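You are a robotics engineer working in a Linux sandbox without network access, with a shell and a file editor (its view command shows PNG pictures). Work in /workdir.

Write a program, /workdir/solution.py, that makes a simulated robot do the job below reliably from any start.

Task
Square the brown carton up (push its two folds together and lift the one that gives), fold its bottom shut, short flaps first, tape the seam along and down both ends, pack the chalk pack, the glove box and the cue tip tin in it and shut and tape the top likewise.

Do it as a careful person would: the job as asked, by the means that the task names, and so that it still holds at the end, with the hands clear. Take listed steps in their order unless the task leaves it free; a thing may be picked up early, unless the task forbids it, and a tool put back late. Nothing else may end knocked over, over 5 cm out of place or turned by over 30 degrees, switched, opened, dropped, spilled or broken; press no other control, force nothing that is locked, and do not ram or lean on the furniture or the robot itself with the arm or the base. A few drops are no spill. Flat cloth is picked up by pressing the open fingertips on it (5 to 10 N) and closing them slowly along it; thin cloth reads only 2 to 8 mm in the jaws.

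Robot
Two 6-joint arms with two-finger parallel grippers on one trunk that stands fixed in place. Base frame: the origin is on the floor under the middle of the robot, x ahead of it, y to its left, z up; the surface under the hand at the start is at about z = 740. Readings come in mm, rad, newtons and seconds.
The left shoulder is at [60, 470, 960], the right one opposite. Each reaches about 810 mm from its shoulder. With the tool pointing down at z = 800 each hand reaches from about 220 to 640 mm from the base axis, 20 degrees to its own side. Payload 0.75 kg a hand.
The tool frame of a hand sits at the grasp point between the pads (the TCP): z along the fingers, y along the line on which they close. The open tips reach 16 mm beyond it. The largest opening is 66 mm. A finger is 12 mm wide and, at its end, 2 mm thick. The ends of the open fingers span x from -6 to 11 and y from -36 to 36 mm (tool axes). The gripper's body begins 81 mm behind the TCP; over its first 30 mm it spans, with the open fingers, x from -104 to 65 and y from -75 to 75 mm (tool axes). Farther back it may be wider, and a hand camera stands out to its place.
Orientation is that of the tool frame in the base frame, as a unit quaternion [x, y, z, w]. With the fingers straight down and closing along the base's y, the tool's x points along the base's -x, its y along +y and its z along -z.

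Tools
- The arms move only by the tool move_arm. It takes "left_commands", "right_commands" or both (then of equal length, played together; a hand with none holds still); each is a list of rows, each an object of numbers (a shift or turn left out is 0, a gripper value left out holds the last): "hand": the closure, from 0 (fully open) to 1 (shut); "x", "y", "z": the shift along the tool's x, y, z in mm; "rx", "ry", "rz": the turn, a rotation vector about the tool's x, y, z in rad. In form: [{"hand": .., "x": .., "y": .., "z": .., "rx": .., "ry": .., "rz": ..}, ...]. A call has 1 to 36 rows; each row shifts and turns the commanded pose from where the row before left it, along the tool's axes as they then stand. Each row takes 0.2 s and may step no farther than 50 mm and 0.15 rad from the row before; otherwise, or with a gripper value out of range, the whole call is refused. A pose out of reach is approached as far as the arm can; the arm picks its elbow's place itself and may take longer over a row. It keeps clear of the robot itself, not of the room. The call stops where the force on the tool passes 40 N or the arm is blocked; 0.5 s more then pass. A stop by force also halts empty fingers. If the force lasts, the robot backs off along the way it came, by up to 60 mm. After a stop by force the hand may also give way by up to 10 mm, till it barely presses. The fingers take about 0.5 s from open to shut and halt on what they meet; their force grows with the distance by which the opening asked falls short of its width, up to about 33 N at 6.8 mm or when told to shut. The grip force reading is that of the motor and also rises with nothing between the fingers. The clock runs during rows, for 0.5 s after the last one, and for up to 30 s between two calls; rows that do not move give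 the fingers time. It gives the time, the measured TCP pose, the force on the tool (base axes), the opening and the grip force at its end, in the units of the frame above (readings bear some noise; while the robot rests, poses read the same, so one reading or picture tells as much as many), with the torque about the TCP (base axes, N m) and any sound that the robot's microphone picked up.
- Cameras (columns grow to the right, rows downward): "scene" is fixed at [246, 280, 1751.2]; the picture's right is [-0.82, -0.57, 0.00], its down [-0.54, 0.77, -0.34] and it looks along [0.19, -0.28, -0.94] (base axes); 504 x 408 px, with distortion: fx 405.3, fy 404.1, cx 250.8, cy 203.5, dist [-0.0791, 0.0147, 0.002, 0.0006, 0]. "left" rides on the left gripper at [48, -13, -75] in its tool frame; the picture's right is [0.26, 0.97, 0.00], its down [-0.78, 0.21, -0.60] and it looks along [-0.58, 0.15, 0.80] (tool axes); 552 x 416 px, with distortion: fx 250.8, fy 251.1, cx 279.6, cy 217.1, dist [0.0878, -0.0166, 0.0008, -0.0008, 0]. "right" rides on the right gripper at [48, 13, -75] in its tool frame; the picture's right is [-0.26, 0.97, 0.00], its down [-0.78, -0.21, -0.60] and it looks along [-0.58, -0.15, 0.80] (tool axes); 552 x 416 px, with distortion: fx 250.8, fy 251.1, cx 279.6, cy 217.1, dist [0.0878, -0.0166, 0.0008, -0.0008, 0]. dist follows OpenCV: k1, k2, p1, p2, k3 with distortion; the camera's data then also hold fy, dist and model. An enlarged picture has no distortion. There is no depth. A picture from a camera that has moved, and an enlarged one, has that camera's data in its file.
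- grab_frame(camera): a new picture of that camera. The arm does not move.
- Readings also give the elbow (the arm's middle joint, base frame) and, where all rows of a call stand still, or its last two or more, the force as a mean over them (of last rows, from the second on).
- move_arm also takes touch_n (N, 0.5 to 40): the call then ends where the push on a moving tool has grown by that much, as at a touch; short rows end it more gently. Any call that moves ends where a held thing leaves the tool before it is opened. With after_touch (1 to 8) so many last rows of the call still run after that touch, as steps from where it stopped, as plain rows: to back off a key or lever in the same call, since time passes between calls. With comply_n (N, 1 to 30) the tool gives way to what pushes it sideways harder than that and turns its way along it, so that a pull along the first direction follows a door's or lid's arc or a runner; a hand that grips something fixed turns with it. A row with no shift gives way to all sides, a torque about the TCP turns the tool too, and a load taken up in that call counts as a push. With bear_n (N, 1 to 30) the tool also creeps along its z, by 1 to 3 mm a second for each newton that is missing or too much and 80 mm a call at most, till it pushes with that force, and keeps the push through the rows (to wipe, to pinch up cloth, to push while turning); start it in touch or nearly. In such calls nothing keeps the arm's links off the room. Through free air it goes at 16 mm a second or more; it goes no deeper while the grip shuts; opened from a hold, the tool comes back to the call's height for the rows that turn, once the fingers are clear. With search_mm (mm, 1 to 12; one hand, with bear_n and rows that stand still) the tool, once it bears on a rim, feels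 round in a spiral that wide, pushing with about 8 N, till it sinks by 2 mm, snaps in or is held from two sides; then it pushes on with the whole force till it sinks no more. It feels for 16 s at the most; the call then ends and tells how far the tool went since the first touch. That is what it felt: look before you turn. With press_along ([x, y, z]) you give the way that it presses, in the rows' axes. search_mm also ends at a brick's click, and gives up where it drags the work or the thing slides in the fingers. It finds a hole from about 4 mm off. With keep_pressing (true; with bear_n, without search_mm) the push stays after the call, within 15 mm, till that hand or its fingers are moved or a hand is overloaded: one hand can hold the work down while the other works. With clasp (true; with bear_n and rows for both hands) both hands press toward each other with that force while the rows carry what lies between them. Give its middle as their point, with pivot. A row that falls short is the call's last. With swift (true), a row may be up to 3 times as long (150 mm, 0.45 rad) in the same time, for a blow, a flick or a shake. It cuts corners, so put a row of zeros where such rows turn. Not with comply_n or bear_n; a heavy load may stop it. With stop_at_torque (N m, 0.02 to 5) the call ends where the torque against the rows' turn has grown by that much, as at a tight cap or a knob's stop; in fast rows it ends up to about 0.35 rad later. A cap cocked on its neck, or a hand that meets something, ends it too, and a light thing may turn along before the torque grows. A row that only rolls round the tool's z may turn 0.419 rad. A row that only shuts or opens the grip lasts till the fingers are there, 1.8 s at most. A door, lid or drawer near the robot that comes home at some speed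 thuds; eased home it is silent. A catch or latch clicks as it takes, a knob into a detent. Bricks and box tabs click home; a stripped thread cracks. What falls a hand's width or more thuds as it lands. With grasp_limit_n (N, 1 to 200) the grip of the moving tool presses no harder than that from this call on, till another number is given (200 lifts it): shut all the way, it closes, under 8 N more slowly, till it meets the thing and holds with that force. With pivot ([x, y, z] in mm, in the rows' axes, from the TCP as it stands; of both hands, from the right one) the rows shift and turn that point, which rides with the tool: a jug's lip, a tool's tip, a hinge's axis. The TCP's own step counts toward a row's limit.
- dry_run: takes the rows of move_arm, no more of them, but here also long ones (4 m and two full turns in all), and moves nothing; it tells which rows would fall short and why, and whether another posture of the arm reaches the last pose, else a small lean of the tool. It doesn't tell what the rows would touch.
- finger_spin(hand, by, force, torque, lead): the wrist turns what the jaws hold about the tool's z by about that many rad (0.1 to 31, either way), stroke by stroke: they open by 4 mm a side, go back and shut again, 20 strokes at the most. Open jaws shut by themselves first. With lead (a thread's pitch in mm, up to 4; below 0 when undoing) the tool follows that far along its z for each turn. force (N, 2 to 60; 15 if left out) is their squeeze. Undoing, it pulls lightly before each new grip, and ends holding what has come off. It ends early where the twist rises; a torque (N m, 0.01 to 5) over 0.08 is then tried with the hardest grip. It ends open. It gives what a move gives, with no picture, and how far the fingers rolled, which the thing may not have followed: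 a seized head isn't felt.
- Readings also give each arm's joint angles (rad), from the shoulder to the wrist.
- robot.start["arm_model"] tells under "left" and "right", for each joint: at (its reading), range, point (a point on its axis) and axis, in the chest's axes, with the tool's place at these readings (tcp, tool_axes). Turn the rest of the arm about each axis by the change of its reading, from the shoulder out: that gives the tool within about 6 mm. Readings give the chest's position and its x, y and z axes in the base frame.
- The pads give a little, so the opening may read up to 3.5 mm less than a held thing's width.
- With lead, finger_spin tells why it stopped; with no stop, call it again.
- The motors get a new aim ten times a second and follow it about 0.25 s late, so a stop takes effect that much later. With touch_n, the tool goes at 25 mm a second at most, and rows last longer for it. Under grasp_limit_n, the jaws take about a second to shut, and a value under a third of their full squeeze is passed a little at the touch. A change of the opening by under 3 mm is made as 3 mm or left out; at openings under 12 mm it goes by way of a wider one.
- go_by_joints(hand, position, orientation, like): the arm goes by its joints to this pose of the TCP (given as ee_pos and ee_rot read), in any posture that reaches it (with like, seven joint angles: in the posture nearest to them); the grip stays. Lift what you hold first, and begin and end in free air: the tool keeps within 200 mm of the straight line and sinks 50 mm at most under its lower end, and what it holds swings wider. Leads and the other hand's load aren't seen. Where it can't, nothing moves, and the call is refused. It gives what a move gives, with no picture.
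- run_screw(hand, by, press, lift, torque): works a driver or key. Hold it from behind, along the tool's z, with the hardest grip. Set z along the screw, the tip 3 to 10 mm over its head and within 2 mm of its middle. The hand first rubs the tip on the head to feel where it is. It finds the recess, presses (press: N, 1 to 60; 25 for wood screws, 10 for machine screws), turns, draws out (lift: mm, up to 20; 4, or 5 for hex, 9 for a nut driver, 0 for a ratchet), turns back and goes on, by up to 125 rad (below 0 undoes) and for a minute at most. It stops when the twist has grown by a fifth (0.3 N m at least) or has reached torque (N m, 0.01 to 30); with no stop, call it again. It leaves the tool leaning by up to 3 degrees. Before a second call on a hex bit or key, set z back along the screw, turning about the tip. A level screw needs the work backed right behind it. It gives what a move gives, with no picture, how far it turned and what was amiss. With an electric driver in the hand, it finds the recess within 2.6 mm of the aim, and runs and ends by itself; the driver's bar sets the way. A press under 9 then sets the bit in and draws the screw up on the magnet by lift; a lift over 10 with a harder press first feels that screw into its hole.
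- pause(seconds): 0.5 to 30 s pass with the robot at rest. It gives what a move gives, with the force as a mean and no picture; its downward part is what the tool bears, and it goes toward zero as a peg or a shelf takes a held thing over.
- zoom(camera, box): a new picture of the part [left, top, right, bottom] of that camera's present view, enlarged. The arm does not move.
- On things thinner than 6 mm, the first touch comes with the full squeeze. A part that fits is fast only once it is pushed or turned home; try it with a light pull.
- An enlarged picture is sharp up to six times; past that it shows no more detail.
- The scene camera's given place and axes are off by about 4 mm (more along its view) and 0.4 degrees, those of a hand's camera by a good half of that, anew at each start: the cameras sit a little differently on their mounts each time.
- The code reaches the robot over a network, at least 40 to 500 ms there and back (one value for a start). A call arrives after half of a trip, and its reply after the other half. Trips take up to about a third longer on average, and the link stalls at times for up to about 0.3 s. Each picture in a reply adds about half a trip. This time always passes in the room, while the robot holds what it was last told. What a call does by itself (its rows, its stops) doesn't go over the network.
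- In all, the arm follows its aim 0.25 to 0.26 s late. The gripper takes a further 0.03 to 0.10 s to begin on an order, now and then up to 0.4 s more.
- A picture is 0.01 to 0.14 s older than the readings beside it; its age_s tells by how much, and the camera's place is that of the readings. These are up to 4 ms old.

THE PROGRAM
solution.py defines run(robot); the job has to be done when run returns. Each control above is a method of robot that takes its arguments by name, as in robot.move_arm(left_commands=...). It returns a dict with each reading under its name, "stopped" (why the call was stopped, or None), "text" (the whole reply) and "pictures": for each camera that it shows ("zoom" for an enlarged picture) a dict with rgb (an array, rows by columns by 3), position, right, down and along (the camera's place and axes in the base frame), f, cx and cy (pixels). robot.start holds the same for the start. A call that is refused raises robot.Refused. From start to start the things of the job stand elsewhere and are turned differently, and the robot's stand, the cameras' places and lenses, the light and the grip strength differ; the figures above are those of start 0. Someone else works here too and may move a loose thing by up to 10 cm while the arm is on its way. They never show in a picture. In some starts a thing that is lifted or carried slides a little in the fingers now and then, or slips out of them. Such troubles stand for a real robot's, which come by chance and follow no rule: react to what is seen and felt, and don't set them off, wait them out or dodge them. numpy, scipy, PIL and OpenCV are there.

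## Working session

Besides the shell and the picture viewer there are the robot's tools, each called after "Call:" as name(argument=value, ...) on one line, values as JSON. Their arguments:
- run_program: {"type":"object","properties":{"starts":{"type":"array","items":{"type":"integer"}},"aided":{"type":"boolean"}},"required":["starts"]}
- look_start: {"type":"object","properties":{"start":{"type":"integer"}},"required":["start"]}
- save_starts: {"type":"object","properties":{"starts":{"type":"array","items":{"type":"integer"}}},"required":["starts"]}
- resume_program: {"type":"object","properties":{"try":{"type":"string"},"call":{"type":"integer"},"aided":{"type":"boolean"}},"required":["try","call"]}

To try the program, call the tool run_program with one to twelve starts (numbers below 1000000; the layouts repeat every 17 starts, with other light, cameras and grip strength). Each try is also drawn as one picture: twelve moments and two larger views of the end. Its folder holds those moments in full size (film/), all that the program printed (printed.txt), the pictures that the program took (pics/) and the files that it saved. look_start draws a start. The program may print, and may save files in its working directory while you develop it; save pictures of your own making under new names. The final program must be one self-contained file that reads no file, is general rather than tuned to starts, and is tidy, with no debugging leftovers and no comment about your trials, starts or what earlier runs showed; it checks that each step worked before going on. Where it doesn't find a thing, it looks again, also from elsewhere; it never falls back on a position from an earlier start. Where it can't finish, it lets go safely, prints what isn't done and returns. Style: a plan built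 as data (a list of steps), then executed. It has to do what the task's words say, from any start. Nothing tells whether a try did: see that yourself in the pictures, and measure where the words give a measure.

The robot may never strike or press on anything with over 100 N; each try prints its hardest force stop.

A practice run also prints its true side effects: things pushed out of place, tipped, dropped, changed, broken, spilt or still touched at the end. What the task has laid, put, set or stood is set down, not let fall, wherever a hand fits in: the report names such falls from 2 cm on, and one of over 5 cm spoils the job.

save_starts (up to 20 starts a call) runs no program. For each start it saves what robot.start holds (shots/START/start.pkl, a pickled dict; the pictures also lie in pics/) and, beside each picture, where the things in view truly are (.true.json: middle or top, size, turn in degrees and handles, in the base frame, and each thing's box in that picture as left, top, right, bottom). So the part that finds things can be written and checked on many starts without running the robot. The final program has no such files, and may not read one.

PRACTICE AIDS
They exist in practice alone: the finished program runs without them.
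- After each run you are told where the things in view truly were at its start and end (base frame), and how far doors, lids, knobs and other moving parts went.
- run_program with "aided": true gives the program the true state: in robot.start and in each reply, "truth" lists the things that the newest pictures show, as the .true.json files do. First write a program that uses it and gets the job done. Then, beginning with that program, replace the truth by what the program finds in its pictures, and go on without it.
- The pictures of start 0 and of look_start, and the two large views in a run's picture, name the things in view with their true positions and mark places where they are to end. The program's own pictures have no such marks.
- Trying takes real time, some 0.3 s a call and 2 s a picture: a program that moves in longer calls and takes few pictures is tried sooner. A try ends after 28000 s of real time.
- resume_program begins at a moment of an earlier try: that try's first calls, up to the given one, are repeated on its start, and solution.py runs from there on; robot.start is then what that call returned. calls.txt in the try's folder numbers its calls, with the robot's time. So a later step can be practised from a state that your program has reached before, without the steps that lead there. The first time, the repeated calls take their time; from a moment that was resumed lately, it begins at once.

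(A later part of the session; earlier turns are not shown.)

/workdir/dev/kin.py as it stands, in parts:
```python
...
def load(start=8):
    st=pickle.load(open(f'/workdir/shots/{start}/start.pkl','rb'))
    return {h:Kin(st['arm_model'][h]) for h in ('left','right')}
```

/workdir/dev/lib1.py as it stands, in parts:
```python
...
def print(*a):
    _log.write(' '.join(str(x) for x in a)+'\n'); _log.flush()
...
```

View /tmp/m1.png

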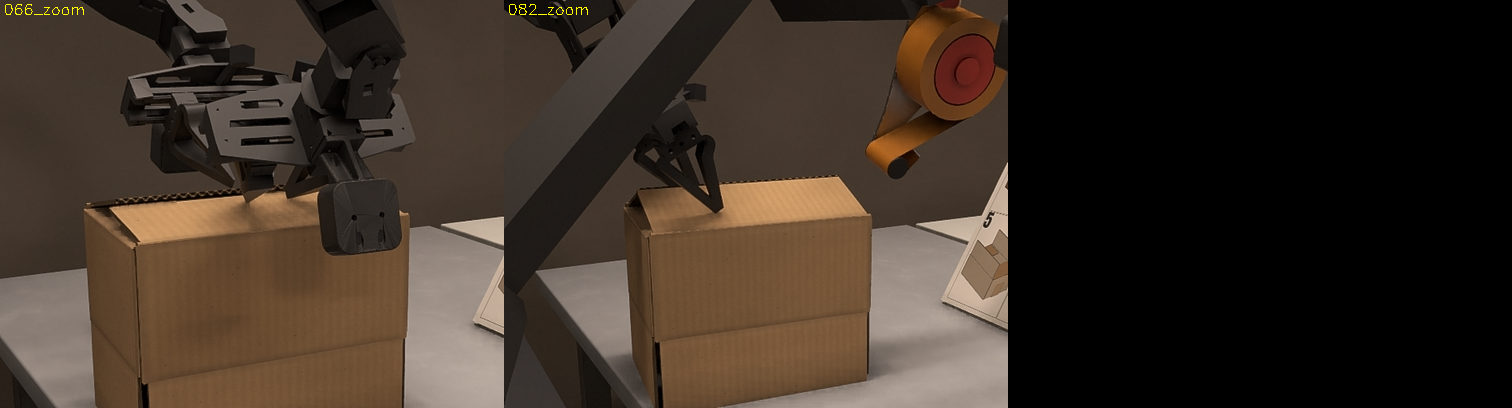

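```bash
cd /workdir && cat dev/lib1.py
```

```text
import numpy as np, cv2, time, json, re, pickle, base64
from scipy.spatial.transform import Rotation as Rot
np.set_printoptions(precision=1, suppress=True, linewidth=200)
_dat=open('data.jsonl','a'); _log=open('log.txt','a')
def print(*a):
    _log.write(' '.join(str(x) for x in a)+'\n'); _log.flush()
X,Y,Z=np.eye(3); SIDE={'left':1,'right':-1}; TABLE=740.
def unit(v):
    v=np.array(v,float); return v/np.linalg.norm(v)
def frame(z,y):
    z=unit(z); y=np.array(y,float); y=unit(y-z*(y@z)); return np.column_stack([np.cross(y,z),y,z])
DOWN=frame(-Z,Y)
def framex(z,x): return frame(z,np.cross(z,x))
def rot(ax,deg): return Rot.from_rotvec(unit(ax)*np.radians(deg)).as_matrix()
def cos(d): return np.cos(np.radians(d))
def sin(d): return np.sin(np.radians(d))
def Ry(t): c,s=np.cos(t),np.sin(t); return np.array([[c,0,s],[0,1,0],[-s,0,c]])
def Rz(t): c,s=np.cos(t),np.sin(t); return np.array([[c,-s,0],[s,c,0],[0,0,1]])
def fk(h,q):
    S=np.array([60,470*SIDE[h],960.]); A=Rz(q[0]); B=A@Ry(q[1]+q[2]); C=B@Rz(q[3]); R=C@Ry(q[4])@Rz(q[5])
    E=S+A@Ry(q[1])@[59.55,0,300]; W=E+300*B[:,2]; p=W+199.7*R[:,2]
    ax=np.array([Z,A[:,1],A[:,1],B[:,2],C[:,1],R[:,2]]); pt=np.array([S,S,E,W,W,W])
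    return p,R,np.vstack([np.cross(ax,p-pt).T,ax.T])
QLO=np.radians([-175,-104,2,-175,-105,-175]); QHI=np.radians([175,70,178,175,126,175])
def iks(h,p,R):
    d=p-199.7*R[:,2]-[60,470*SIDE[h],960.]; q0=np.arctan2(d[1],d[0]); r=np.hypot(d[0],d[1]); D=np.linalg.norm(d)
    a,a0=np.hypot(59.55,300),np.arctan2(59.55,300)
    e=np.arccos(np.clip((D*D-a*a-300**2)/(600*a),-1,1)); q1=np.arctan2(r,d[2])-np.arctan2(300*np.sin(e),a+300*np.cos(e))-a0; q2=e+a0
    M=(Rz(q0)@Ry(q1+q2)).T@R
    return [np.array([q0,q1,q2,np.arctan2(s*M[1,2],s*M[0,2]),s*np.arccos(np.clip(M[2,2],-1,1)),np.arctan2(s*M[2,1],-s*M[2,0])]) for s in (1,-1)]
def ik(h,p,R,near): return min(iks(h,np.array(p,float),R),key=lambda q:np.abs(q-near).sum())
def margin(q): return np.degrees(min((q-QLO).min(),(QHI-q).min(),q[2]-0.42))
KP=np.array([80,450,350,60,90,15.]); DB=np.array([.004,.0095,.009,.004,.004,.007]); BIAS=np.array([0,-.002,-.002,0,0,0])
class W:
    def __init__(s,p,R,F=(0,0,0),g=None,at=(0,0,0)):
        s.R=R; s.at=np.array(at,float); s.p=np.array(p,float); s.F=np.array(F,float); s.g=g
    @property
    def tcp(s): return s.p-s.R@s.at
    def but(s,d=(0,0,0),**k): return W(**{**dict(p=s.p+d,R=s.R,F=s.F,g=s.g,at=s.at),**k})
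def blend(a,b,t):
    pa=a.tcp+a.R@b.at
    return W(pa+(b.p-pa)*t,a.R@Rot.from_rotvec(Rot.from_matrix(a.R.T@b.R).as_rotvec()*t).as_matrix(),a.F+(b.F-a.F)*t,b.g,b.at)
class Bot:
    def __init__(s,robot):
        s.r=robot; s.truth={}; s.last=robot.start if 'left_ee_pos' in robot.start else robot.pause(seconds=0.5)
        s.take(robot.start); s.cmd={h:s.pose(h) for h in SIDE}; s.aim={h:W(*s.pose(h)) for h in SIDE}
        s.q={h:ik(h,*s.pose(h),s.joints(h)) for h in SIDE}; s.lag={h:np.zeros(6) for h in SIDE}; s.mem={}; s.load={h:(0,np.zeros(3)) for h in SIDE}
        if s.last['clock']>0 and 'RESUME' in globals():
            s.cmd,aim,s.q,s.lag,s.mem,s.load=pickle.loads(base64.b64decode(RESUME)); s.aim={h:W(**v) for h,v in aim.items()}
    def take(s,r):
        if 'left_ee_pos' in r: s.last=r
        for k in r:
            if 'sound' in k or 'heard' in k: print('SOUND',r['clock'],r[k])
        for t in r.get('truth') or []: s.truth[t['name']]=t
        return r
    def pose(s,h): return np.array(s.last[h+'_ee_pos'],float),Rot.from_quat(s.last[h+'_ee_rot']).as_matrix()
    def point(s,h,at=None):
        p,R=s.pose(h); return p+R@(s.aim[h].at if at is None else at)
    def joints(s,h): return np.array(s.last[h+'_joint angles'])[[0,1,3,4,5,6]]*([-1,1,1,-1,1,-1] if h=='left' else 1)
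    def show(s,tag,hs=SIDE):
        for h in hs:
            a=s.aim[h]; print(f"{tag} t={s.last['clock']:.1f} {h[0]} p{s.point(h)} err{s.point(h)-a.p} re{np.degrees(Rot.from_matrix(s.pose(h)[1]@a.R.T).magnitude()):.1f} F{np.array(s.last[h+'_ft_force'])} op{s.last[h+'_opening']}")
    def row(s,h,w):
        q=ik(h,w.tcp,w.R,s.q[h])
        if margin(q)<0 or np.abs(q-s.q[h]).max()>0.7: raise RuntimeError(f'{h} cannot reach {w.tcp} q={np.degrees(q)} from {np.degrees(s.q[h])}')
        s.lag[h]=np.clip(s.lag[h]+(q-s.q[h])/0.003,-1,1); s.q[h]=q; s.aim[h]=w
        J=fk(h,q)[2]; m,c=s.load[h]
        tq=J.T@np.r_[w.F+Z*m,np.cross(w.R@w.at,w.F)+np.cross(w.R@c,Z*m)]/1000
        p,R,_=fk(h,q+BIAS+DB*s.lag[h]+tq/KP); p0,R0=s.cmd[h]
        d=R0.T@(p-p0); rv=Rot.from_matrix(R0.T@R).as_rotvec()
        d*=min(1,49.5/max(1e-9,np.linalg.norm(d))); rv*=min(1,0.149/max(1e-9,np.linalg.norm(rv)))
        s.cmd[h]=(p0+R0@d,R0@Rot.from_rotvec(rv).as_matrix())
        row=dict(zip(('x','y','z','rx','ry','rz'),map(float,[*d,*rv])))
        if w.g is not None: row['hand']=float(w.g)
        return row
    def play(s,paths,**kw):
        n=max(len(v) for v in paths.values())
        for i0 in range(0,n,36):
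            r=s.take(s.r.move_arm(**{h+'_commands':[s.row(h,p[min(i,len(p)-1)]) for i in range(i0,min(n,i0+36))] for h,p in paths.items()},**kw))
            if r['stopped']:
                print('STOP',r['stopped'][:300])
                for h in paths: s.cmd[h]=s.pose(h); s.aim[h]=W(*s.pose(h)); s.q[h]=ik(h,*s.pose(h),s.joints(h))
            s.save()
            if r['stopped']: break
        return r
    def save(s):
        r=s.last; st=base64.b64encode(pickle.dumps((s.cmd,{h:vars(w) for h,w in s.aim.items()},s.q,s.lag,s.mem,s.load))).decode()
        _dat.write(json.dumps({'t':r['clock'],'state':st,**{h:{k:r[h+'_'+k] for k in ('ee_pos','ee_rot','ft_force','ft_torque','joint angles','opening')} for h in SIDE}})+'\n'); _dat.flush()
    def go(s,step=35,hold=0,**kw):
        t={h:kw.pop(h) for h in SIDE if h in kw}; t={h:v if isinstance(v,list) else [v] for h,v in t.items()}
        paths={h:[] for h in t}; cur={h:s.aim[h] for h in t}
        for i in range(max(len(v) for v in t.values())):
            nx={h:v[min(i,len(v)-1)] for h,v in t.items()}; st=step[min(i,len(step)-1)] if isinstance(step,(list,tuple)) else step
            n=int(np.ceil(max(max(np.linalg.norm(nx[h].tcp-cur[h].tcp)/st,Rot.from_matrix(cur[h].R.T@nx[h].R).magnitude()/0.125,np.linalg.norm(nx[h].F-cur[h].F)/3,1) for h in t)-1e-6))
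            for h in t: paths[h]+=[blend(cur[h],nx[h],k/n) for k in range(1,n+1)]
            cur=nx
        for h in t: paths[h]+=[paths[h][-1]]*hold
        return s.play(paths,**kw)
    def goq(s,**t):
        t={h:(w if isinstance(w,tuple) else (w,s.q[h])) for h,w in t.items()}
        q1={h:ik(h,w.tcp,w.R,near) for h,(w,near) in t.items()}
        for n in range(1,200):
            paths={h:[W(*fk(h,s.q[h]+(q1[h]-s.q[h])*k/n)[:2],g=t[h][0].g) for k in range(n+1)] for h in t}
            if all(np.linalg.norm(a.p-c.p)<38 and Rot.from_matrix(a.R.T@c.R).magnitude()<0.125 for p in paths.values() for a,c in zip(p,p[1:])) and max(np.abs(q1[h]-s.q[h]).max() for h in t)/n<0.2: break
        return s.play({h:p[1:-1]+[t[h][0]] for h,p in paths.items()})
    def grip(s,h,g,n=3,**kw): return s.play({h:[s.aim[h].but(g=g)]*n},**kw)
    def pic(s,c):
        p=s.take(s.r.grab_frame(camera=c))['pictures'][c]
        if c=='scene': s.sc=p
        return p
    def zoom(s,c,box): return s.take(s.r.zoom(camera=c,box=[int(v) for v in box]))['pictures']['zoom']
    def zoom_at(s,P,half):
        p=s.sc if hasattr(s,'sc') else s.pic('scene')
        u,v=proj(p,P); w=half*p['f']/((np.array(P)-p['position'])@p['along'])
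        return s.zoom('scene',[max(0,u-w),max(0,v-w*.81),min(504,u+w),min(408,v+w*.81)])
def proj(p,P):
    d=np.array(P,float)-p['position']
    return p['cx']+p['f']*(d@p['right'])/(d@p['along']), p['cy']+p['f']*(d@p['down'])/(d@p['along'])
def carton(b,tag='',pic=True):
    b.truth={k:v for k,v in b.truth.items() if 'now' not in v}
    if pic: b.pic('scene')
    T=b.truth; s=tag; c=T.get('brown carton')
    if c: s+=f" C{c['centre']} yaw{c['yaw']} tilt{c['tilt']}"
    for n,t in sorted(T.items(),key=lambda v:v[0].split()[::-1]):
        if 'now' in t:
            w=n.split()[2:]; s+=f" {''.join(x[0] if x!='bottom' else 'B' for x in w[:-1])}{'W' if w[-1]=='wall' else ''}={t['now']:.1f}"
    print(s)
def cframe(b):
    t=b.truth['brown carton inside']; a=t['yaw']+90
    ex=np.array([cos(a),sin(a),0]); o=np.array(t['top'])+44.5*ex; o[2]=740
    return o,ex,np.cross(Z,ex)
def gun(b,tag=''):
    b.pic('scene'); g=b.truth['red tape gun']; p,R=b.pose('right')
    print(tag,'gun',g['centre'],g['yaw'],g['tilt'],'in tool: c',R.T@(np.array(g['centre'])-p),'h',R.T@(np.array(g['handles'][0])-p),'F',b.last['right_ft_force'],'op',b.last['right_opening'])
```

```bash
cd /workdir && cat dev/steps1.py && cat dev/e15.py && cat dev/resume.py | head -30 && cat tools/*.sh tools/res.py && cat runs/025_start8/calls.txt | cut -c1-150
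```

```text
def square(b,wait=10):
    b.pic('scene'); o,ex,ey=cframe(b)
    P=lambda y,z,x=0:o+ex*x+ey*y+Z*z
    L=lambda y,z,lean,F=(0,0,0):W(P(y,z),rot(ex,-lean)@framex(-Z,-ex),F,1,(0,-2,16))
    Rr=lambda y,z,F=(0,0,0):W(P(y,z),rot(ex,30)@framex(-Z,-ey),F,0.5,(-5,0,15))
    fold=lambda a:np.array([-110-150*cos(a),3.5+150*sin(a)])
    b.go(left=[L(120,60,24),L(120,0,24),L(110,1,24,-ey*2)],right=[Rr(-275,60),Rr(-275,8.7),Rr(*fold(2),ey*2)],step=[35,12,6])
    l=[];r=[]
    for a in (2,6,10,15,20,30,45,60,70,80):
        d=unit(P(110,3.5)-P(*fold(a))); F=np.interp(a,[10,20,45,70],[15,12,6,4])
        l.append(L(110,1,24+a/8,-ey*F*d[1])); r.append(Rr(*fold(a),d*F))
    b.go(left=l,right=r,step=9); carton(b,'80')
    N=lambda a:rot(ex,max(0,25-(a-80)/1.5))@(-Z*np.interp(a,[90,135],[9,5]))
    b.go(right=Rr(*fold(85),N(85)),step=6); b.go(left=[L(120,40,30),L(160,150,30),L(330,200,0)])
    b.go(right=[Rr(*fold(a),N(a)) for a in np.linspace(85,135,6)[1:]],step=10); carton(b,'top')
    b.take(b.r.pause(seconds=wait))
    b.go(right=[Rr(*fold(a),-Z*f) for a,f in ((120,3),(105,2),(92,0))]+[Rr(-135,185),Rr(-220,230)],step=[15,15,10,15,35]); carton(b,'FREE')
def tilt_pose(h,n,pair,tau):
    return rot(pair,tau)@frame(n,pair)
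def clasp_turn(b,c0,yaw0,half,up,roll0,tau,turn,c1,yaw1,lift,F=5):
    def hands(c,yaw,t,gap,f):
        Rc=rot(Z,yaw)@rot(Y,turn*t); out={}
        for h,s in SIDE.items():
            R=rot(Y,roll0+turn*t)@framex(-s*Y,-Z); R=rot(Z,yaw)@rot(X,s*np.interp(t,[0,.5,1],tau))@R
            out[h]=W(c+Rc@[0,s*(half+gap),up],R,Rc@Y*-s*f,0.25,(0,0,16))
        return out
    pre=hands(c0+Z*70,yaw0,0,45,0)
    b.goq(**{h:(pre[h],np.radians([-20*s,44,110,-100*s,80,100*s if roll0<90 else -20*s])) for h,s in SIDE.items()})
    seq=[hands(c0,yaw0,0,25,0),hands(c0,yaw0,0,0,0),hands(c0,yaw0,0,0,F)]
    b.go(**{h:[v[h] for v in seq] for h in SIDE},step=[25,8,8]); b.show('clasp'); carton(b,'clasp'); b.zoom_at(c0,280)
    seq=[]
    for t in np.linspace(0,1,int(abs(turn)/7)+1):
        c=c0+(c1-c0)*t; c[2]=lift(t)+12
        seq.append(hands(c,yaw0+(yaw1-yaw0)*t,t,0,F))
    b.go(**{h:[v[h] for v in seq] for h in SIDE},step=20); b.show('turned'); carton(b,'turned'); b.zoom_at(c1,280)
    seq=[hands(c1-Z*2,yaw1,1,0,F),hands(c1-Z*2,yaw1,1,0,0),hands(c1,yaw1,1,25,0),hands(c1+Z*60,yaw1,1,70,0)]
    b.go(**{h:[v[h] for v in seq] for h in SIDE},step=[5,8,10,35]); carton(b,'down'); b.zoom_at(c1,280)
def flip1(b):
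    b.pic('scene'); o,ex,ey=cframe(b); yaw=np.degrees(np.arctan2(ex[1],ex[0]))
    clasp_turn(b,o+Z*78.5,yaw,113.5,15,10,(12,6,0),90,np.array([410,-30,867.]),0,lambda t:740+127*sin(90*t)+78.5*cos(90*t))
def stand(b):
    b.pic('scene'); T=b.truth; c=T['brown carton']; a=c['yaw']
    l=np.array([-cos(a),-sin(a),0]); w=np.cross(l,Z)
    f=np.array(c['centre'],float)
    others=[np.array(T[k]['centre'],float) for k in ('brown carton left wall','brown carton right wall') if k in T]
    o=np.mean(others,0) if len(others)==2 else f+w*76.75*np.sign((others[0]-f)@w)
    if l[1]+l[0]<0: l=-l
    return o,l
def yaw(b,c1):
    o,l=stand(b); w=np.cross(l,Z); a0=np.degrees(np.arctan2(l[1],l[0]))
    def at(t,z,g=None,out=0):
        Rc=rot(Z,a0+(180-a0)*t); c=o+(c1-o)*t; p=c+Rc@Y*(76.75+out); p[2]=z
        return W(p,Rc@framex(-Z,X),g=g)
    b.go(left=W([380,250,1020],b.aim['left'].R)); b.goq(right=at(0,1025,0.3)); b.go(right=at(0,975),step=15)
    b.grip('right',1,3); carton(b,'pinched'); b.show('p',['right'])
    b.go(right=[at(t,977) for t in np.linspace(0,1,16)[1:]],step=15); carton(b,'yawed'); b.show('p',['right'])
    b.go(right=[at(1,977,0.3),at(1,977,0.3),at(1,1030)],step=20); carton(b,'free')
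def short_flaps(b,o,l,zc):
    o=o.copy(); o[2]=zc; w=np.cross(l,Z)
    def tip(h,phi,r=45,off=0,f=1):
        s=SIDE[h]; n=l*s; tl=np.interp(phi,[0,90,140],[50,25,1]); nrm=n*cos(phi)+Z*sin(phi)
        p=o+n*(110-r*sin(phi))+Z*r*cos(phi)+nrm*(3.5+off)-w*3
        return W(p,framex(-n*sin(tl)-Z*cos(tl),-n)@rot(Z,55*s),-nrm*f*np.interp(phi,[0,50,130,155],[0,3,4.5,7]),1,(np.interp(phi,[0,60],[5,-5]),0,16))
    b.go(**{h:b.aim[h].but(Z*60) for h in SIDE}); b.goq(**{h:tip(h,0,55,40) for h in SIDE})
    b.go(**{h:[tip(h,a) for a in np.linspace(0,155,14)] for h in SIDE},step=12); carton(b,'over'); b.show('')
    b.take(b.r.pause(seconds=5))
    b.go(**{h:[tip(h,a,f=(a-80)/100) for a in np.linspace(145,80,5)]+[tip(h,45,110,60,0)] for h in SIDE},step=[15]*5+[30]); carton(b,'free')
def long_flaps(b,o,l,zc):
    o=o.copy(); o[2]=zc; w=np.cross(Z,l)
    def tip(h,phi,r=55,off=0,f=1):
        s=SIDE[h]; n=w*s; tl=np.interp(phi,[0,90],[65,50]); nrm=n*cos(phi)+Z*sin(phi)
        p=o+n*(75-r*sin(phi))+Z*r*cos(phi)+nrm*(3.5+off)
        return W(p,framex(-n*sin(tl)-Z*cos(tl),-n),-nrm*f*np.interp(phi,[0,50,80,90],[0,4,4,6]),0.5,(np.interp(phi,[0,40],[5,-5]),0,16))
    b.goq(**{h:tip(h,0,60,50) for h in SIDE})
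    for a0,a1 in ((0,15),(15,45),(45,90)):
        b.go(**{h:[tip(h,a) for a in np.linspace(a0,a1,5)] for h in SIDE},step=10); carton(b,f'long{a1}'); b.show('')
    b.take(b.r.pause(seconds=5)); b.zoom_at(o,200)
    b.go(**{h:[tip(h,a,f=(a-50)/50) for a in (80,65,50)]+[tip(h,50,70,60,0)] for h in SIDE},step=[15]*3+[30]); carton(b,'free')
ROLLER=np.array([-182,-32.5,33.5]); GUN=np.array([[-cos(12),0,sin(12)],[0,1,0],[-sin(12),0,-cos(12)]]).T
def gun_pose(p,l,lean,F=(0,0,0)):
    u=-Z*cos(lean)+l*sin(lean); w=np.cross(l,Z); Rg=np.column_stack([u,np.cross(w,u),w])
    return W(p,Rg@GUN.T,F,1,ROLLER)
def pick_gun(b):
    b.pic('scene'); g=b.truth['red tape gun']; a=g['yaw']; u=np.array([cos(a),sin(a),0]); v=np.cross(Z,u)
    b.mem['gun']=G=np.array(g['centre'],float)-42*u-17*v; R=frame(-Z,v); b.mem['gunR']=R
    b.goq(right=W(G+Z*170,R,g=0.2)); b.go(right=[W(G+Z*30,R),W(G-Z*3,R)],step=[35,10]); b.grip('right',1,5)
    b.load['right']=(4.0,np.array([-50,15,5.]))
    b.go(right=[W(G+Z*60,R),W(G+Z*260,R)],step=[10,25]); gun(b,'lift')
def run(robot):
    b=Bot(robot); carton(b)
    short_flaps(b,*stand(b),913)
    yaw(b,np.array([410,-30,866.])); b.go(right=b.aim['right'].but([0,-80,0]))
    long_flaps(b,*stand(b),917)
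    o,l=stand(b); o[2]=920.5; w=np.cross(Z,l)
    b.go(right=b.aim['right'].but([0,-150,0]),left=b.aim['left'].but([0,60,0]))
    pick_gun(b)
    hold=lambda z,F:W(o-l*55+Z*z,framex(l*sin(30)-Z*cos(30),l*1.),-Z*F,0.25,(-5,0,16))
    b.goq(left=hold(75,0),right=(gun_pose(o+l*150-w*60+Z*40,l,0),np.array([0.3,0.5,1.5,1.6,1.2,1.2]))); gun(b,'vertical')
    b.go(left=[hold(30,0),hold(0,8),hold(0,15)],step=10); carton(b,'held'); b.show(''); b.zoom_at(o,250)
RESUME='gASV3AUAAAAAAAAofZQojARsZWZ0lIwWbnVtcHkuX2NvcmUubXVsdGlhcnJheZSMDF9yZWNvbnN0cnVjdJSTlIwFbnVtcHmUjAduZGFycmF5lJOUSwCFlEMBYpSHlFKUKEsBSwOFlGgFjAVkdHlwZZSTlIwCZjiUiYiHlFKUKEsDjAE8lE5OTkr/////Sv////9LAHSUYolDGC5lg54ffHpADn8R/XhqZUBNVejNcxWNQJR0lGJoBGgHSwCFlGgJh5RSlChLAUsDSwOGlGgRiUNIlLhJ6o6A778W2d0NPn3Gv0jtXu1cali/LhjKPAgTXz/IOCVyDJNhv5D18Gb3/++//QKWMR19xj+1YdxgjIDvv+6bGUblB2Q/lHSUYoaUjAVyaWdodJRoBGgHSwCFlGgJh5RSlChLAUsDhZRoEYlDGK4cd1Mdd3pA2aBs6KDjbMDBfDYMwhONQJR0lGJoBGgHSwCFlGgJh5RSlChLAUsDSwOGlGgRiUNI36P8ez6A779m78m8RoTGP6Z0iLGOmli/JpnnYjJpXb+ScHmrYrhYvx+I5zv6/+8/N+JzrC+Exj82GCZ2PoDvP+/qsMsqgl0/lHSUYoaUdX2UKGgBfZQojAFSlGgEaAdLAIWUaAmHlFKUKEsBSwNLA4aUaBGJQ0gYHIGMi4Pvv4hzC34aOsa/AAAAAAAAAAAAAAAAAAAAAAAAAAAAAAAAAAAAAAAA8L+Icwt+GjrGPxgcgYyLg++/AAAAAAAAAACUdJRijAJhdJRoBGgHSwCFlGgJh5RSlChLAUsDhZRoEYlDGAAAAAAAAAAAAAAAAAAAAAAAAAAAAAAwQJR0lGKMAXCUaARoB0sAhZRoCYeUUpQoSwFLA4WUaBGJQxgAAAAAAJB6QAAAAAAAMGNAAAAAAAD4jECUdJRijAFGlGgEaAdLAIWUaAmHlFKUKEsBSwOFlGgRiUMYAAAAAAAAAAAAAAAAAAAAAAAAAAAAAAAAlHSUYowBZ5RHP9AAAAAAAAB1aB19lChoLWgEaAdLAIWUaAmHlFKUKEsBSwNLA4aUaBGJQ0gYHIGMi4Pvv4hzC34aOsY/AAAAAAAAAAAAAAAAAAAAAAAAAAAAAAAAAAAAAAAA8D+Icwt+GjrGPxgcgYyLg+8/AAAAAAAAAACUdJRiaDRoBGgHSwCFlGgJh5RSlChLAUsDhZRoEYlDGAAAAAAAAAAAAAAAAAAAAAAAAAAAAAAwQJR0lGJoO2gEaAdLAIWUaAmHlFKUKEsBSwOFlGgRiUMYAAAAAACQekAAAAAAALBqwAAAAAAA+IxAlHSUYmhCaARoB0sAhZRoCYeUUpQoSwFLA4WUaBGJQxgAAAAAAAAAAAAAAAAAAAAAAAAAAAAAAACUdJRiaElHP9AAAAAAAAB1dX2UKGgBaARoB0sAhZRoCYeUUpQoSwFLBoWUaBGJQzBKYWqHpD7RvwwbCYlLmOI/vnAlWmmz/z82S/l6UsT8vyHUHfMJy/Y/5mzs8j+u6j+UdJRiaB1oBGgHSwCFlGgJh5RSlChLAUsGhZRoEYlDMGW85CRif7w/wDHKOAjw4T++qqoySjsAQOBuE0Gkpvo/inCryjMz+D8paxmHIhrrv5R0lGJ1fZQoaAFoBGgHSwCFlGgJh5RSlChLAUsGhZRoEYlDMAAAAAAAAPA/AAAAAAAA8L8AAAAAAADwPwAAAAAAAPA/AAAAAAAA8D8AAAAAAADwv5R0lGJoHWgEaAdLAIWUaAmHlFKUKEsBSwaFlGgRiUMwAAAAAAAA8L8AAAAAAADwvwAAAAAAAPA/AAAAAAAA8L8AAAAAAADwPwAAAAAAAPA/lHSUYnV9lH2UKGgBSwBoBGgHSwCFlGgJh5RSlChLAUsDhZRoEYlDGAAAAAAAAAAAAAAAAAAAAAAAAAAAAAAAAJR0lGKGlGgdSwBo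BGgHSwCFlGgJh5RSlChLAUsDhZRoEYlDGAAAAAAAAAAAAAAAAAAAAAAAAAAAAAAAAJR0lGKGlHV0lC4='
#!/bin/bash
cd /workdir; d=$(ls -d runs/* | tail -1); echo $d $(date +%T); cat $d/log.txt | sed -E 's/ [a-z](B|t)=-?0\.[0-4]//g' | cut -c1-${1:-190}; tail -4 $d/printed.txt; tail -1 $d/calls.txt
#!/bin/bash
cd /workdir; cat "$@" > solution.py
#!/bin/bash
cd /workdir; d=$(ls -d runs/* | tail -1); python3 tools/mos.py /tmp/m1.png ${2:-3} $(ls $d/pics/*${3:-zoom}.png | tail -${1:-6})
import sys,json,glob
d=glob.glob(f'/workdir/runs/{int(sys.argv[1]):03d}_*')[0]; n=int(sys.argv[2])
t=[float(l.split()[1]) for l in open(d+'/calls.txt') if l.split()[0]==str(n)][0]
D=[json.loads(l) for l in open(d+'/data.jsonl')]; D=[x for x in D if x['t']<=t+0.11][-1]
open('/workdir/dev/resume.py','w').write('RESUME='+repr(D['state'])+'\n')
print(d,t,D['t'])
1 0.1 s grab_frame
2 0.3 s grab_frame
3 5.4 s move_arm
4 12.5 s move_arm
5 12.6 s grab_frame
6 13.9 s move_arm
7 16.8 s move_arm
8 20.4 s move_arm
9 20.5 s grab_frame
10 31.2 s pause
11 35.1 s move_arm
12 35.3 s grab_frame
13 35.5 s grab_frame
14 40.7 s move_arm
15 43.2 s move_arm
16 43.3 s grab_frame
17 43.5 s zoom
18 49.3 s move_arm
19 49.4 s grab_frame
20 49.6 s zoom
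21 52.6 s move_arm
22 52.7 s grab_frame
23 52.9 s zoom
24 53.1 s grab_frame
25 53.4 s grab_frame
26 54.5 s move_arm
27 56.9 s move_arm
28 61.0 s move_arm
29 61.2 s grab_frame
30 66.8 s pause
31 69.9 s move_arm
32 70.1 s grab_frame
33 70.3 s grab_frame
34 72.2 s move_arm
35 75.1 s move_arm
36 76.5 s move_arm
37 77.9 s move_arm
38 78.1 s grab_frame
39 81.8 s move_arm
40 81.9 s grab_frame
41 84.6 s move_arm
42 84.8 s grab_frame
43 86.1 s move_arm
44 86.2 s grab_frame
45 90.7 s move_arm
46 93.3 s move_arm
47 93.4 s grab_frame
48 95.1 s move_arm
49 95.2 s grab_frame
50 97.8 s move_arm
51 97.9 s grab_frame
52 103.6 s pause
53 103.7 s zoom
54 105.8 s move_arm
55 106.0 s grab_frame
56 106.2 s grab_frame
57 107.9 s move_arm
58 108.0 s grab_frame
59 111.9 s move_arm
60 114.2 s move_arm
61 116.0 s move_arm
62 119.7 s move_arm
63 119.9 s grab_frame
64 124.8 s move_arm
65 125.0 s grab_frame
66 127.9 s move_arm
67 128.0 s grab_frame
68 128.3 s zoom
```

```bash
cd /workdir && tools/lg.sh 220; ls runs/025_start8 runs/025_start8/pics | head -60; cat tools/mos.py; cat dev/vis.py
```

```text
runs/025_start8 13:13:10
 C[341.0, -25.0, 866.0] yaw-89.0 tilt90 bW=92.0 lW=88.0 rW=88.0
over C[334.0, -23.0, 866.0] yaw-88.0 tilt90 lB=149.8 rB=149.1 bt=-0.7 ft=4.2 bW=91.9 lW=88.0 rW=88.1
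 t=61.0 l p[418.6  63.5 875.3] err[5.1 0.8 1.6] re0.4 F[  6.9 -13.    3.6] op0.0
 t=61.0 r p[ 423.7 -115.   877.7] err[ 7.2 -2.1  4. ] re0.8 F[ 6.8 13.2  3.9] op0.0
free C[333.0, -23.0, 866.0] yaw-88.0 tilt90 lB=89.1 rB=88.8 ft=2.0 bW=92.0 lW=88.0 rW=88.0
pinched C[333.0, -23.0, 866.0] yaw-89.0 tilt90 lB=89.1 rB=88.7 ft=1.6 bW=92.0 lW=88.0 rW=88.0
p t=77.9 r p[334.6 -24.  971.3] err[ 1.8  1.7 -3.7] re0.5 F[ 5.9 10.2  1.6] op2.3
yawed C[413.0, -105.0, 872.0] yaw-1.0 tilt91 fB=-1.8 lB=89.1 rB=88.7 ft=1.5 bW=92.6 lW=87.4 rW=87.4
p t=81.8 r p[ 410.  -107.1  976.4] err[ 0.  -0.3 -0.6] re0.5 F[-7.  -6.8 -3.8] op2.3
free C[413.0, -106.0, 866.0] yaw-1.0 tilt90 fB=-1.4 lB=89.0 rB=88.6 ft=1.5 bW=92.6 lW=87.4 rW=87.4
long15 C[412.0, -105.0, 866.0] yaw-1.0 tilt90 bB=10.3 fB=11.0 lB=89.0 rB=88.6 ft=1.1 bW=92.6 lW=87.4 rW=87.4
 t=93.3 l p[426.1  39.1 971.1] err[6.9 4.5 0.1] re1.0 F[-4.5  8.5  0.3] op32.9
 t=93.3 r p[422.8 -98.2 971.2] err[ 5.9 -4.6  0.1] re0.9 F[-4.8 -7.1 -0.2] op33.5
long45 C[412.0, -104.0, 866.0] yaw-1.0 tilt90 bB=34.1 fB=37.1 lB=89.0 rB=88.6 bt=0.7 ft=0.6 bW=92.6 lW=87.4 rW=87.4
 t=95.1 l p[428.4  16.3 959.6] err[9.7 7.2 1.2] re1.1 F[-4.4  9.4  3.6] op32.9
 t=95.1 r p[425.  -74.2 959.1] err[ 7.7 -6.1  0.8] re1.3 F[-4.7 -9.8  2.6] op33.5
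long90 C[412.0, -103.0, 866.0] yaw-1.0 tilt90 bB=76.9 fB=80.8 lB=89.5 rB=89.4 bt=1.6 bW=92.6 lW=87.4 rW=87.4
 t=97.8 l p[427.5  -7.5 925.9] err[9.1 2.  5.4] re1.0 F[-2.4  3.7  4.9] op33.5
 t=97.8 r p[424.9 -51.3 924.9] err[ 7.2 -1.8  4.4] re1.1 F[-2.  -3.8  5.1] op33.1
free C[403.0, -103.0, 866.0] yaw-2.0 tilt90 bB=44.4 fB=46.8 lB=89.1 rB=88.7 bt=1.4 bW=92.5 lW=87.5 rW=87.5
lift gun [486.0, -462.0, 1006.0] 5.0 26 in tool: c [-45.8  16.9  14.9] h [ 39.7   0.2 -24.2] F [0.4, 0.3, -8.0] op 21.8
vertical gun [610.0, -79.0, 1101.0] 89.0 106 in tool: c [-42.8  16.8  15.8] h [ 40.1  -0.2 -27.7] F [0.5, -0.4, -2.2] op 21.8
held C[398.0, -81.0, 866.0] yaw-5.0 tilt90 bB=69.2 fB=69.0 lB=89.1 rB=89.1 bt=4.8 ft=-1.8 bW=92.4 lW=87.6 rW=87.6
 t=127.9 l p[351.6 -30.4 925.4] err[-2.4 -6.3  4.9] re1.1 F[ 1.6 -5.9 16.1] op48.1
 t=127.9 r p[560.5 -88.2 960.3] err[ 3.7  3.  -0.2] re0.2 F[ 1.2  0.  -3. ] op21.8
68 128.3 s zoom
runs/025_start8:
calls.txt
data.jsonl
film
film.png
log.txt
pics
printed.txt
solution.py

runs/025_start8/pics:
031_zoom.json
031_zoom.png
032_scene.json
032_scene.png
033_scene.json
033_scene.png
038_scene.json
038_scene.png
042_scene.json
042_scene.png
043_scene.json
043_scene.png
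049_scene.json
049_scene.png
051_scene.json
051_scene.png
053_scene.json
053_scene.png
055_scene.json
055_scene.png
059_scene.json
059_scene.png
061_scene.json
061_scene.png
063_scene.json
063_scene.png
066_zoom.json
066_zoom.png
068_scene.json
068_scene.png
069_scene.json
069_scene.png
071_scene.json
071_scene.png
077_scene.json
077_scene.png
079_scene.json
079_scene.png
081_scene.json
081_scene.png
082_zoom.json
082_zoom.png
import sys,cv2,numpy as np
out=sys.argv[1]; n=int(sys.argv[2]); fs=sys.argv[3:]
ims=[cv2.imread(f) for f in fs]
h=max(i.shape[0] for i in ims); w=max(i.shape[1] for i in ims)
pad=[]
for f,i in zip(fs,ims):
    c=np.zeros((h,w,3),np.uint8); c[:i.shape[0],:i.shape[1]]=i
    cv2.putText(c,f.split('/')[-1][:-4],(3,14),0,0.5,(0,255,255),1); pad.append(c)
while len(pad)%n: pad.append(np.zeros((h,w,3),np.uint8))
cv2.imwrite(out,np.vstack([np.hstack(pad[i:i+n]) for i in range(0,len(pad),n)]))
import numpy as np, cv2, json, pickle
def loadpic(f):
    d=json.load(open(f[:-4]+'.json')); d={k:(np.array(v) if isinstance(v,list) else v) for k,v in d.items()}
    d['rgb']=cv2.imread(f)[...,::-1].copy(); return d
def project(p,P):
    d=np.asarray(P,float)-p['position']; z=d@p['along']; x=d@p['right']/z; y=d@p['down']/z
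    if p.get('dist') is not None:
        k1,k2,p1,p2,k3=p['dist']; r2=x*x+y*y; g=1+k1*r2+k2*r2*r2+k3*r2**3
        x,y=x*g+2*p1*x*y+p2*(r2+2*x*x),y*g+p1*(r2+2*y*y)+2*p2*x*y
    return np.stack([p['cx']+p['f']*x,p['cy']+p.get('fy',p['f'])*y],-1)
def ortho(p,o,ex,ey,ur,vr,s=1.):
    u=np.arange(ur[0],ur[1],1/s); v=np.arange(vr[1],vr[0],-1/s)
    P=np.array(o,float)+u[None,:,None]*ex+v[:,None,None]*ey
    m=project(p,P).astype(np.float32)
    return cv2.remap(p['rgb'],m[...,0],m[...,1],cv2.INTER_CUBIC)
def grid(im,ur,vr,s,step=20):
    im=im.copy()
    for u in range(int(np.ceil(ur[0]/step))*step,ur[1],step):
        x=int((u-ur[0])*s); im[:,x]=im[:,x]*0.6+np.array([0,100,100]); cv2.putText(im,str(u),(x+1,10),0,0.33,(255,255,0),1)
    for v in range(int(np.ceil(vr[0]/step))*step+step,vr[1],step):
        y=int((vr[1]-v)*s); im[y]=im[y]*0.6+np.array([0,100,100]); cv2.putText(im,str(v),(1,y-1),0,0.33,(255,255,0),1)
    return im
```

View /workdir/start0/pics/000_scene.png

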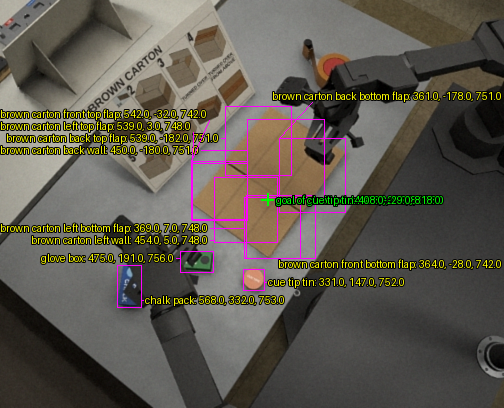

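```bash
cd /workdir && ls dev runs /tmp/*.png; cat shots/0/pics/000_scene.true.json | python3 -c "
import json,sys
for t in json.load(sys.stdin): print(t)
" | cut -c1-260
```

```text
/tmp/a.png
/tmp/m0.png
/tmp/m1.png

dev:
e1.py
e10.py
e11.py
e12.py
e13.py
e14.py
e15.py
e2.py
e3.py
e4.py
e5.py
e6.py
e7.py
e8.py
e9.py
ident.py
ident2.py
kin.py
lib0.py
lib1.py
resume.py
steps1.py
vis.py

runs:
002_start16
003_start15
004_start8
005_start8
006_start8
007_start8
008_start8
009_start8
010_start15
011_start8
012_start8
013_start8
014_start8
015_start8
016_start8
017_start8
018_start8
019_start8
020_start8
021_start8
022_start8
023_start8
024_start8
025_start8
time_s
things
```

View /workdir/runs/025_start8/pics/082_zoom.png

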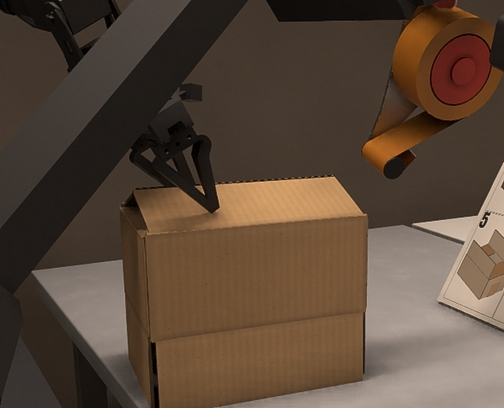

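```bash
cd /workdir && python3 -c "
import json
d=json.load(open('shots/0/pics/000_scene.true.json'))
for t in d['things']: print(json.dumps(t)[:300])
"; for d in runs/*; do echo $d $(ls $d/pics | grep -c png) $(ls $d/pics | grep png | sed 's/.*_//' | sort | uniq -c | tr '\n' ' '); done
```

```text
{"name": "brown carton", "centre": [453.0, -30.0, 742.0], "size": [220.0, 101.0, 4.0], "yaw": -91.0, "tilt": 0, "foot_top_z": [740.0, 743.0]}
{"name": "chalk pack", "centre": [568.0, 332.0, 753.0], "size": [96.0, 49.0, 26.0], "yaw": 122.0, "tilt": 0, "foot_top_z": [740.0, 766.0], "box": [117, 265, 141, 307]}
{"name": "brown carton inside", "top": [408.0, -29.0, 818.0], "size": [208.0, 138.0], "yaw": -91.0}
{"name": "glove box", "centre": [475.0, 191.0, 756.0], "size": [80.0, 44.0, 32.0], "yaw": 31.0, "tilt": 0, "foot_top_z": [740.0, 772.0], "box": [180, 251, 213, 272]}
{"name": "cue tip tin", "centre": [331.0, 147.0, 752.0], "size": [51.0, 51.0, 24.0], "yaw": -173.0, "tilt": 0, "foot_top_z": [740.0, 764.0], "box": [243, 269, 264, 290]}
{"name": "brown carton back bottom flap", "centre": [361.0, -178.0, 751.0], "handles": [[330.0, -213.0, 751.0]], "moves": "turns", "axis": [-0.02, -1.0, 0.0], "pivot": [399.0, -179.0, 751.0], "now": 0.0, "shut_open": [90.0, 0.0], "box": [279, 138, 345, 212]}
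{"name": "brown carton front bottom flap", "centre": [364.0, -28.0, 742.0], "handles": [[335.0, 8.0, 742.0]], "moves": "turns", "axis": [0.02, 1.0, 0.0], "pivot": [402.0, -29.0, 742.0], "now": 0.0, "shut_open": [90.0, 0.0], "box": [246, 195, 315, 258]}
{"name": "brown carton left bottom flap", "centre": [369.0, 7.0, 748.0], "handles": [[338.0, -16.0, 749.0]], "moves": "turns", "axis": [-0.02, -1.0, 0.03], "pivot": [407.0, 6.0, 748.0], "now": 0.0, "shut_open": [90.0, 0.0], "box": [244, 197, 300, 258]}
{"name": "brown carton back wall", "centre": [450.0, -180.0, 751.0], "moves": "turns", "axis": [-1.0, 0.02, 0.0], "pivot": [448.0, -290.0, 749.0], "now": 178.0, "shut_open": [90.0, 0.0], "box": [247, 119, 324, 197]}
{"name": "brown carton left wall", "centre": [454.0, 5.0, 748.0], "moves": "turns", "axis": [-1.0, 0.02, 0.0], "pivot": [452.0, -70.0, 749.0], "now": 2.0, "shut_open": [90.0, 0.0], "box": [214, 177, 277, 242]}
{"name": "brown carton back top flap", "centre": [539.0, -182.0, 751.0], "handles": [[568.0, -182.0, 751.0]], "moves": "turns", "axis": [0.02, 1.0, 0.0], "pivot": [500.0, -181.0, 751.0], "now": 0.0, "shut_open": [90.0, 0.0], "box": [225, 106, 291, 175]}
{"name": "brown carton left top flap", "centre": [539.0, 3.0, 748.0], "handles": [[568.0, 3.0, 748.0]], "moves": "turns", "axis": [0.02, 1.0, -0.03], "pivot": [500.0, 4.0, 748.0], "now": 0.0, "shut_open": [90.0, 0.0], "box": [192, 163, 247, 220]}
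{"name": "brown carton front top flap", "centre": [542.0, -32.0, 742.0], "handles": [[571.0, -32.0, 742.0]], "moves": "turns", "axis": [-0.02, -1.0, 0.0], "pivot": [504.0, -31.0, 742.0], "now": 0.0, "shut_open": [90.0, 0.0], "box": [191, 161, 247, 219]}
runs/002_start16 12 1 left.png 1 right.png 1 scene.png 9 zoom.png
runs/003_start15 14 1 left.png 5 right.png 2 scene.png 6 zoom.png
runs/004_start8 19 2 left.png 2 right.png 15 scene.png
runs/005_start8 16 1 left.png 1 right.png 14 scene.png
runs/006_start8 21 1 left.png 1 right.png 19 scene.png
runs/007_start8 11 1 left.png 1 right.png 1 scene.png 8 zoom.png
runs/008_start8 34 1 left.png 1 right.png 27 scene.png 5 zoom.png
runs/009_start8 40 1 left.png 1 right.png 38 scene.png
runs/010_start15 8 1 left.png 1 right.png 2 scene.png 4 zoom.png
runs/011_start8 15 1 left.png 4 right.png 7 scene.png 3 zoom.png
runs/012_start8 19 10 scene.png 9 zoom.png
runs/013_start8 20 11 scene.png 9 zoom.png
runs/014_start8 20 10 scene.png 10 zoom.png
runs/015_start8 14 7 scene.png 7 zoom.png
runs/016_start8 24 1 left.png 1 right.png 17 scene.png 5 zoom.png
runs/017_start8 45 1 left.png 1 right.png 38 scene.png 5 zoom.png
runs/018_start8 4 1 left.png 1 right.png 2 scene.png
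runs/019_start8 15 1 left.png 1 right.png 10 scene.png 3 zoom.png
runs/020_start8 19 1 left.png 1 right.png 11 scene.png 6 zoom.png
runs/021_start8 18 1 right.png 14 scene.png 3 zoom.png
runs/022_start8 16 1 left.png 1 right.png 9 scene.png 5 zoom.png
runs/023_start8 9 6 scene.png 3 zoom.png
runs/024_start8 20 16 scene.png 4 zoom.png
runs/025_start8 21 18 scene.png 3 zoom.png
```

```bash
cd /workdir && python3 tools/mos.py /tmp/m1.png 3 runs/002_start16/pics/*zoom.png && python3 tools/mos.py /tmp/m0.png 3 runs/003_start15/pics/*zoom.png
```

```text
(no output)
```

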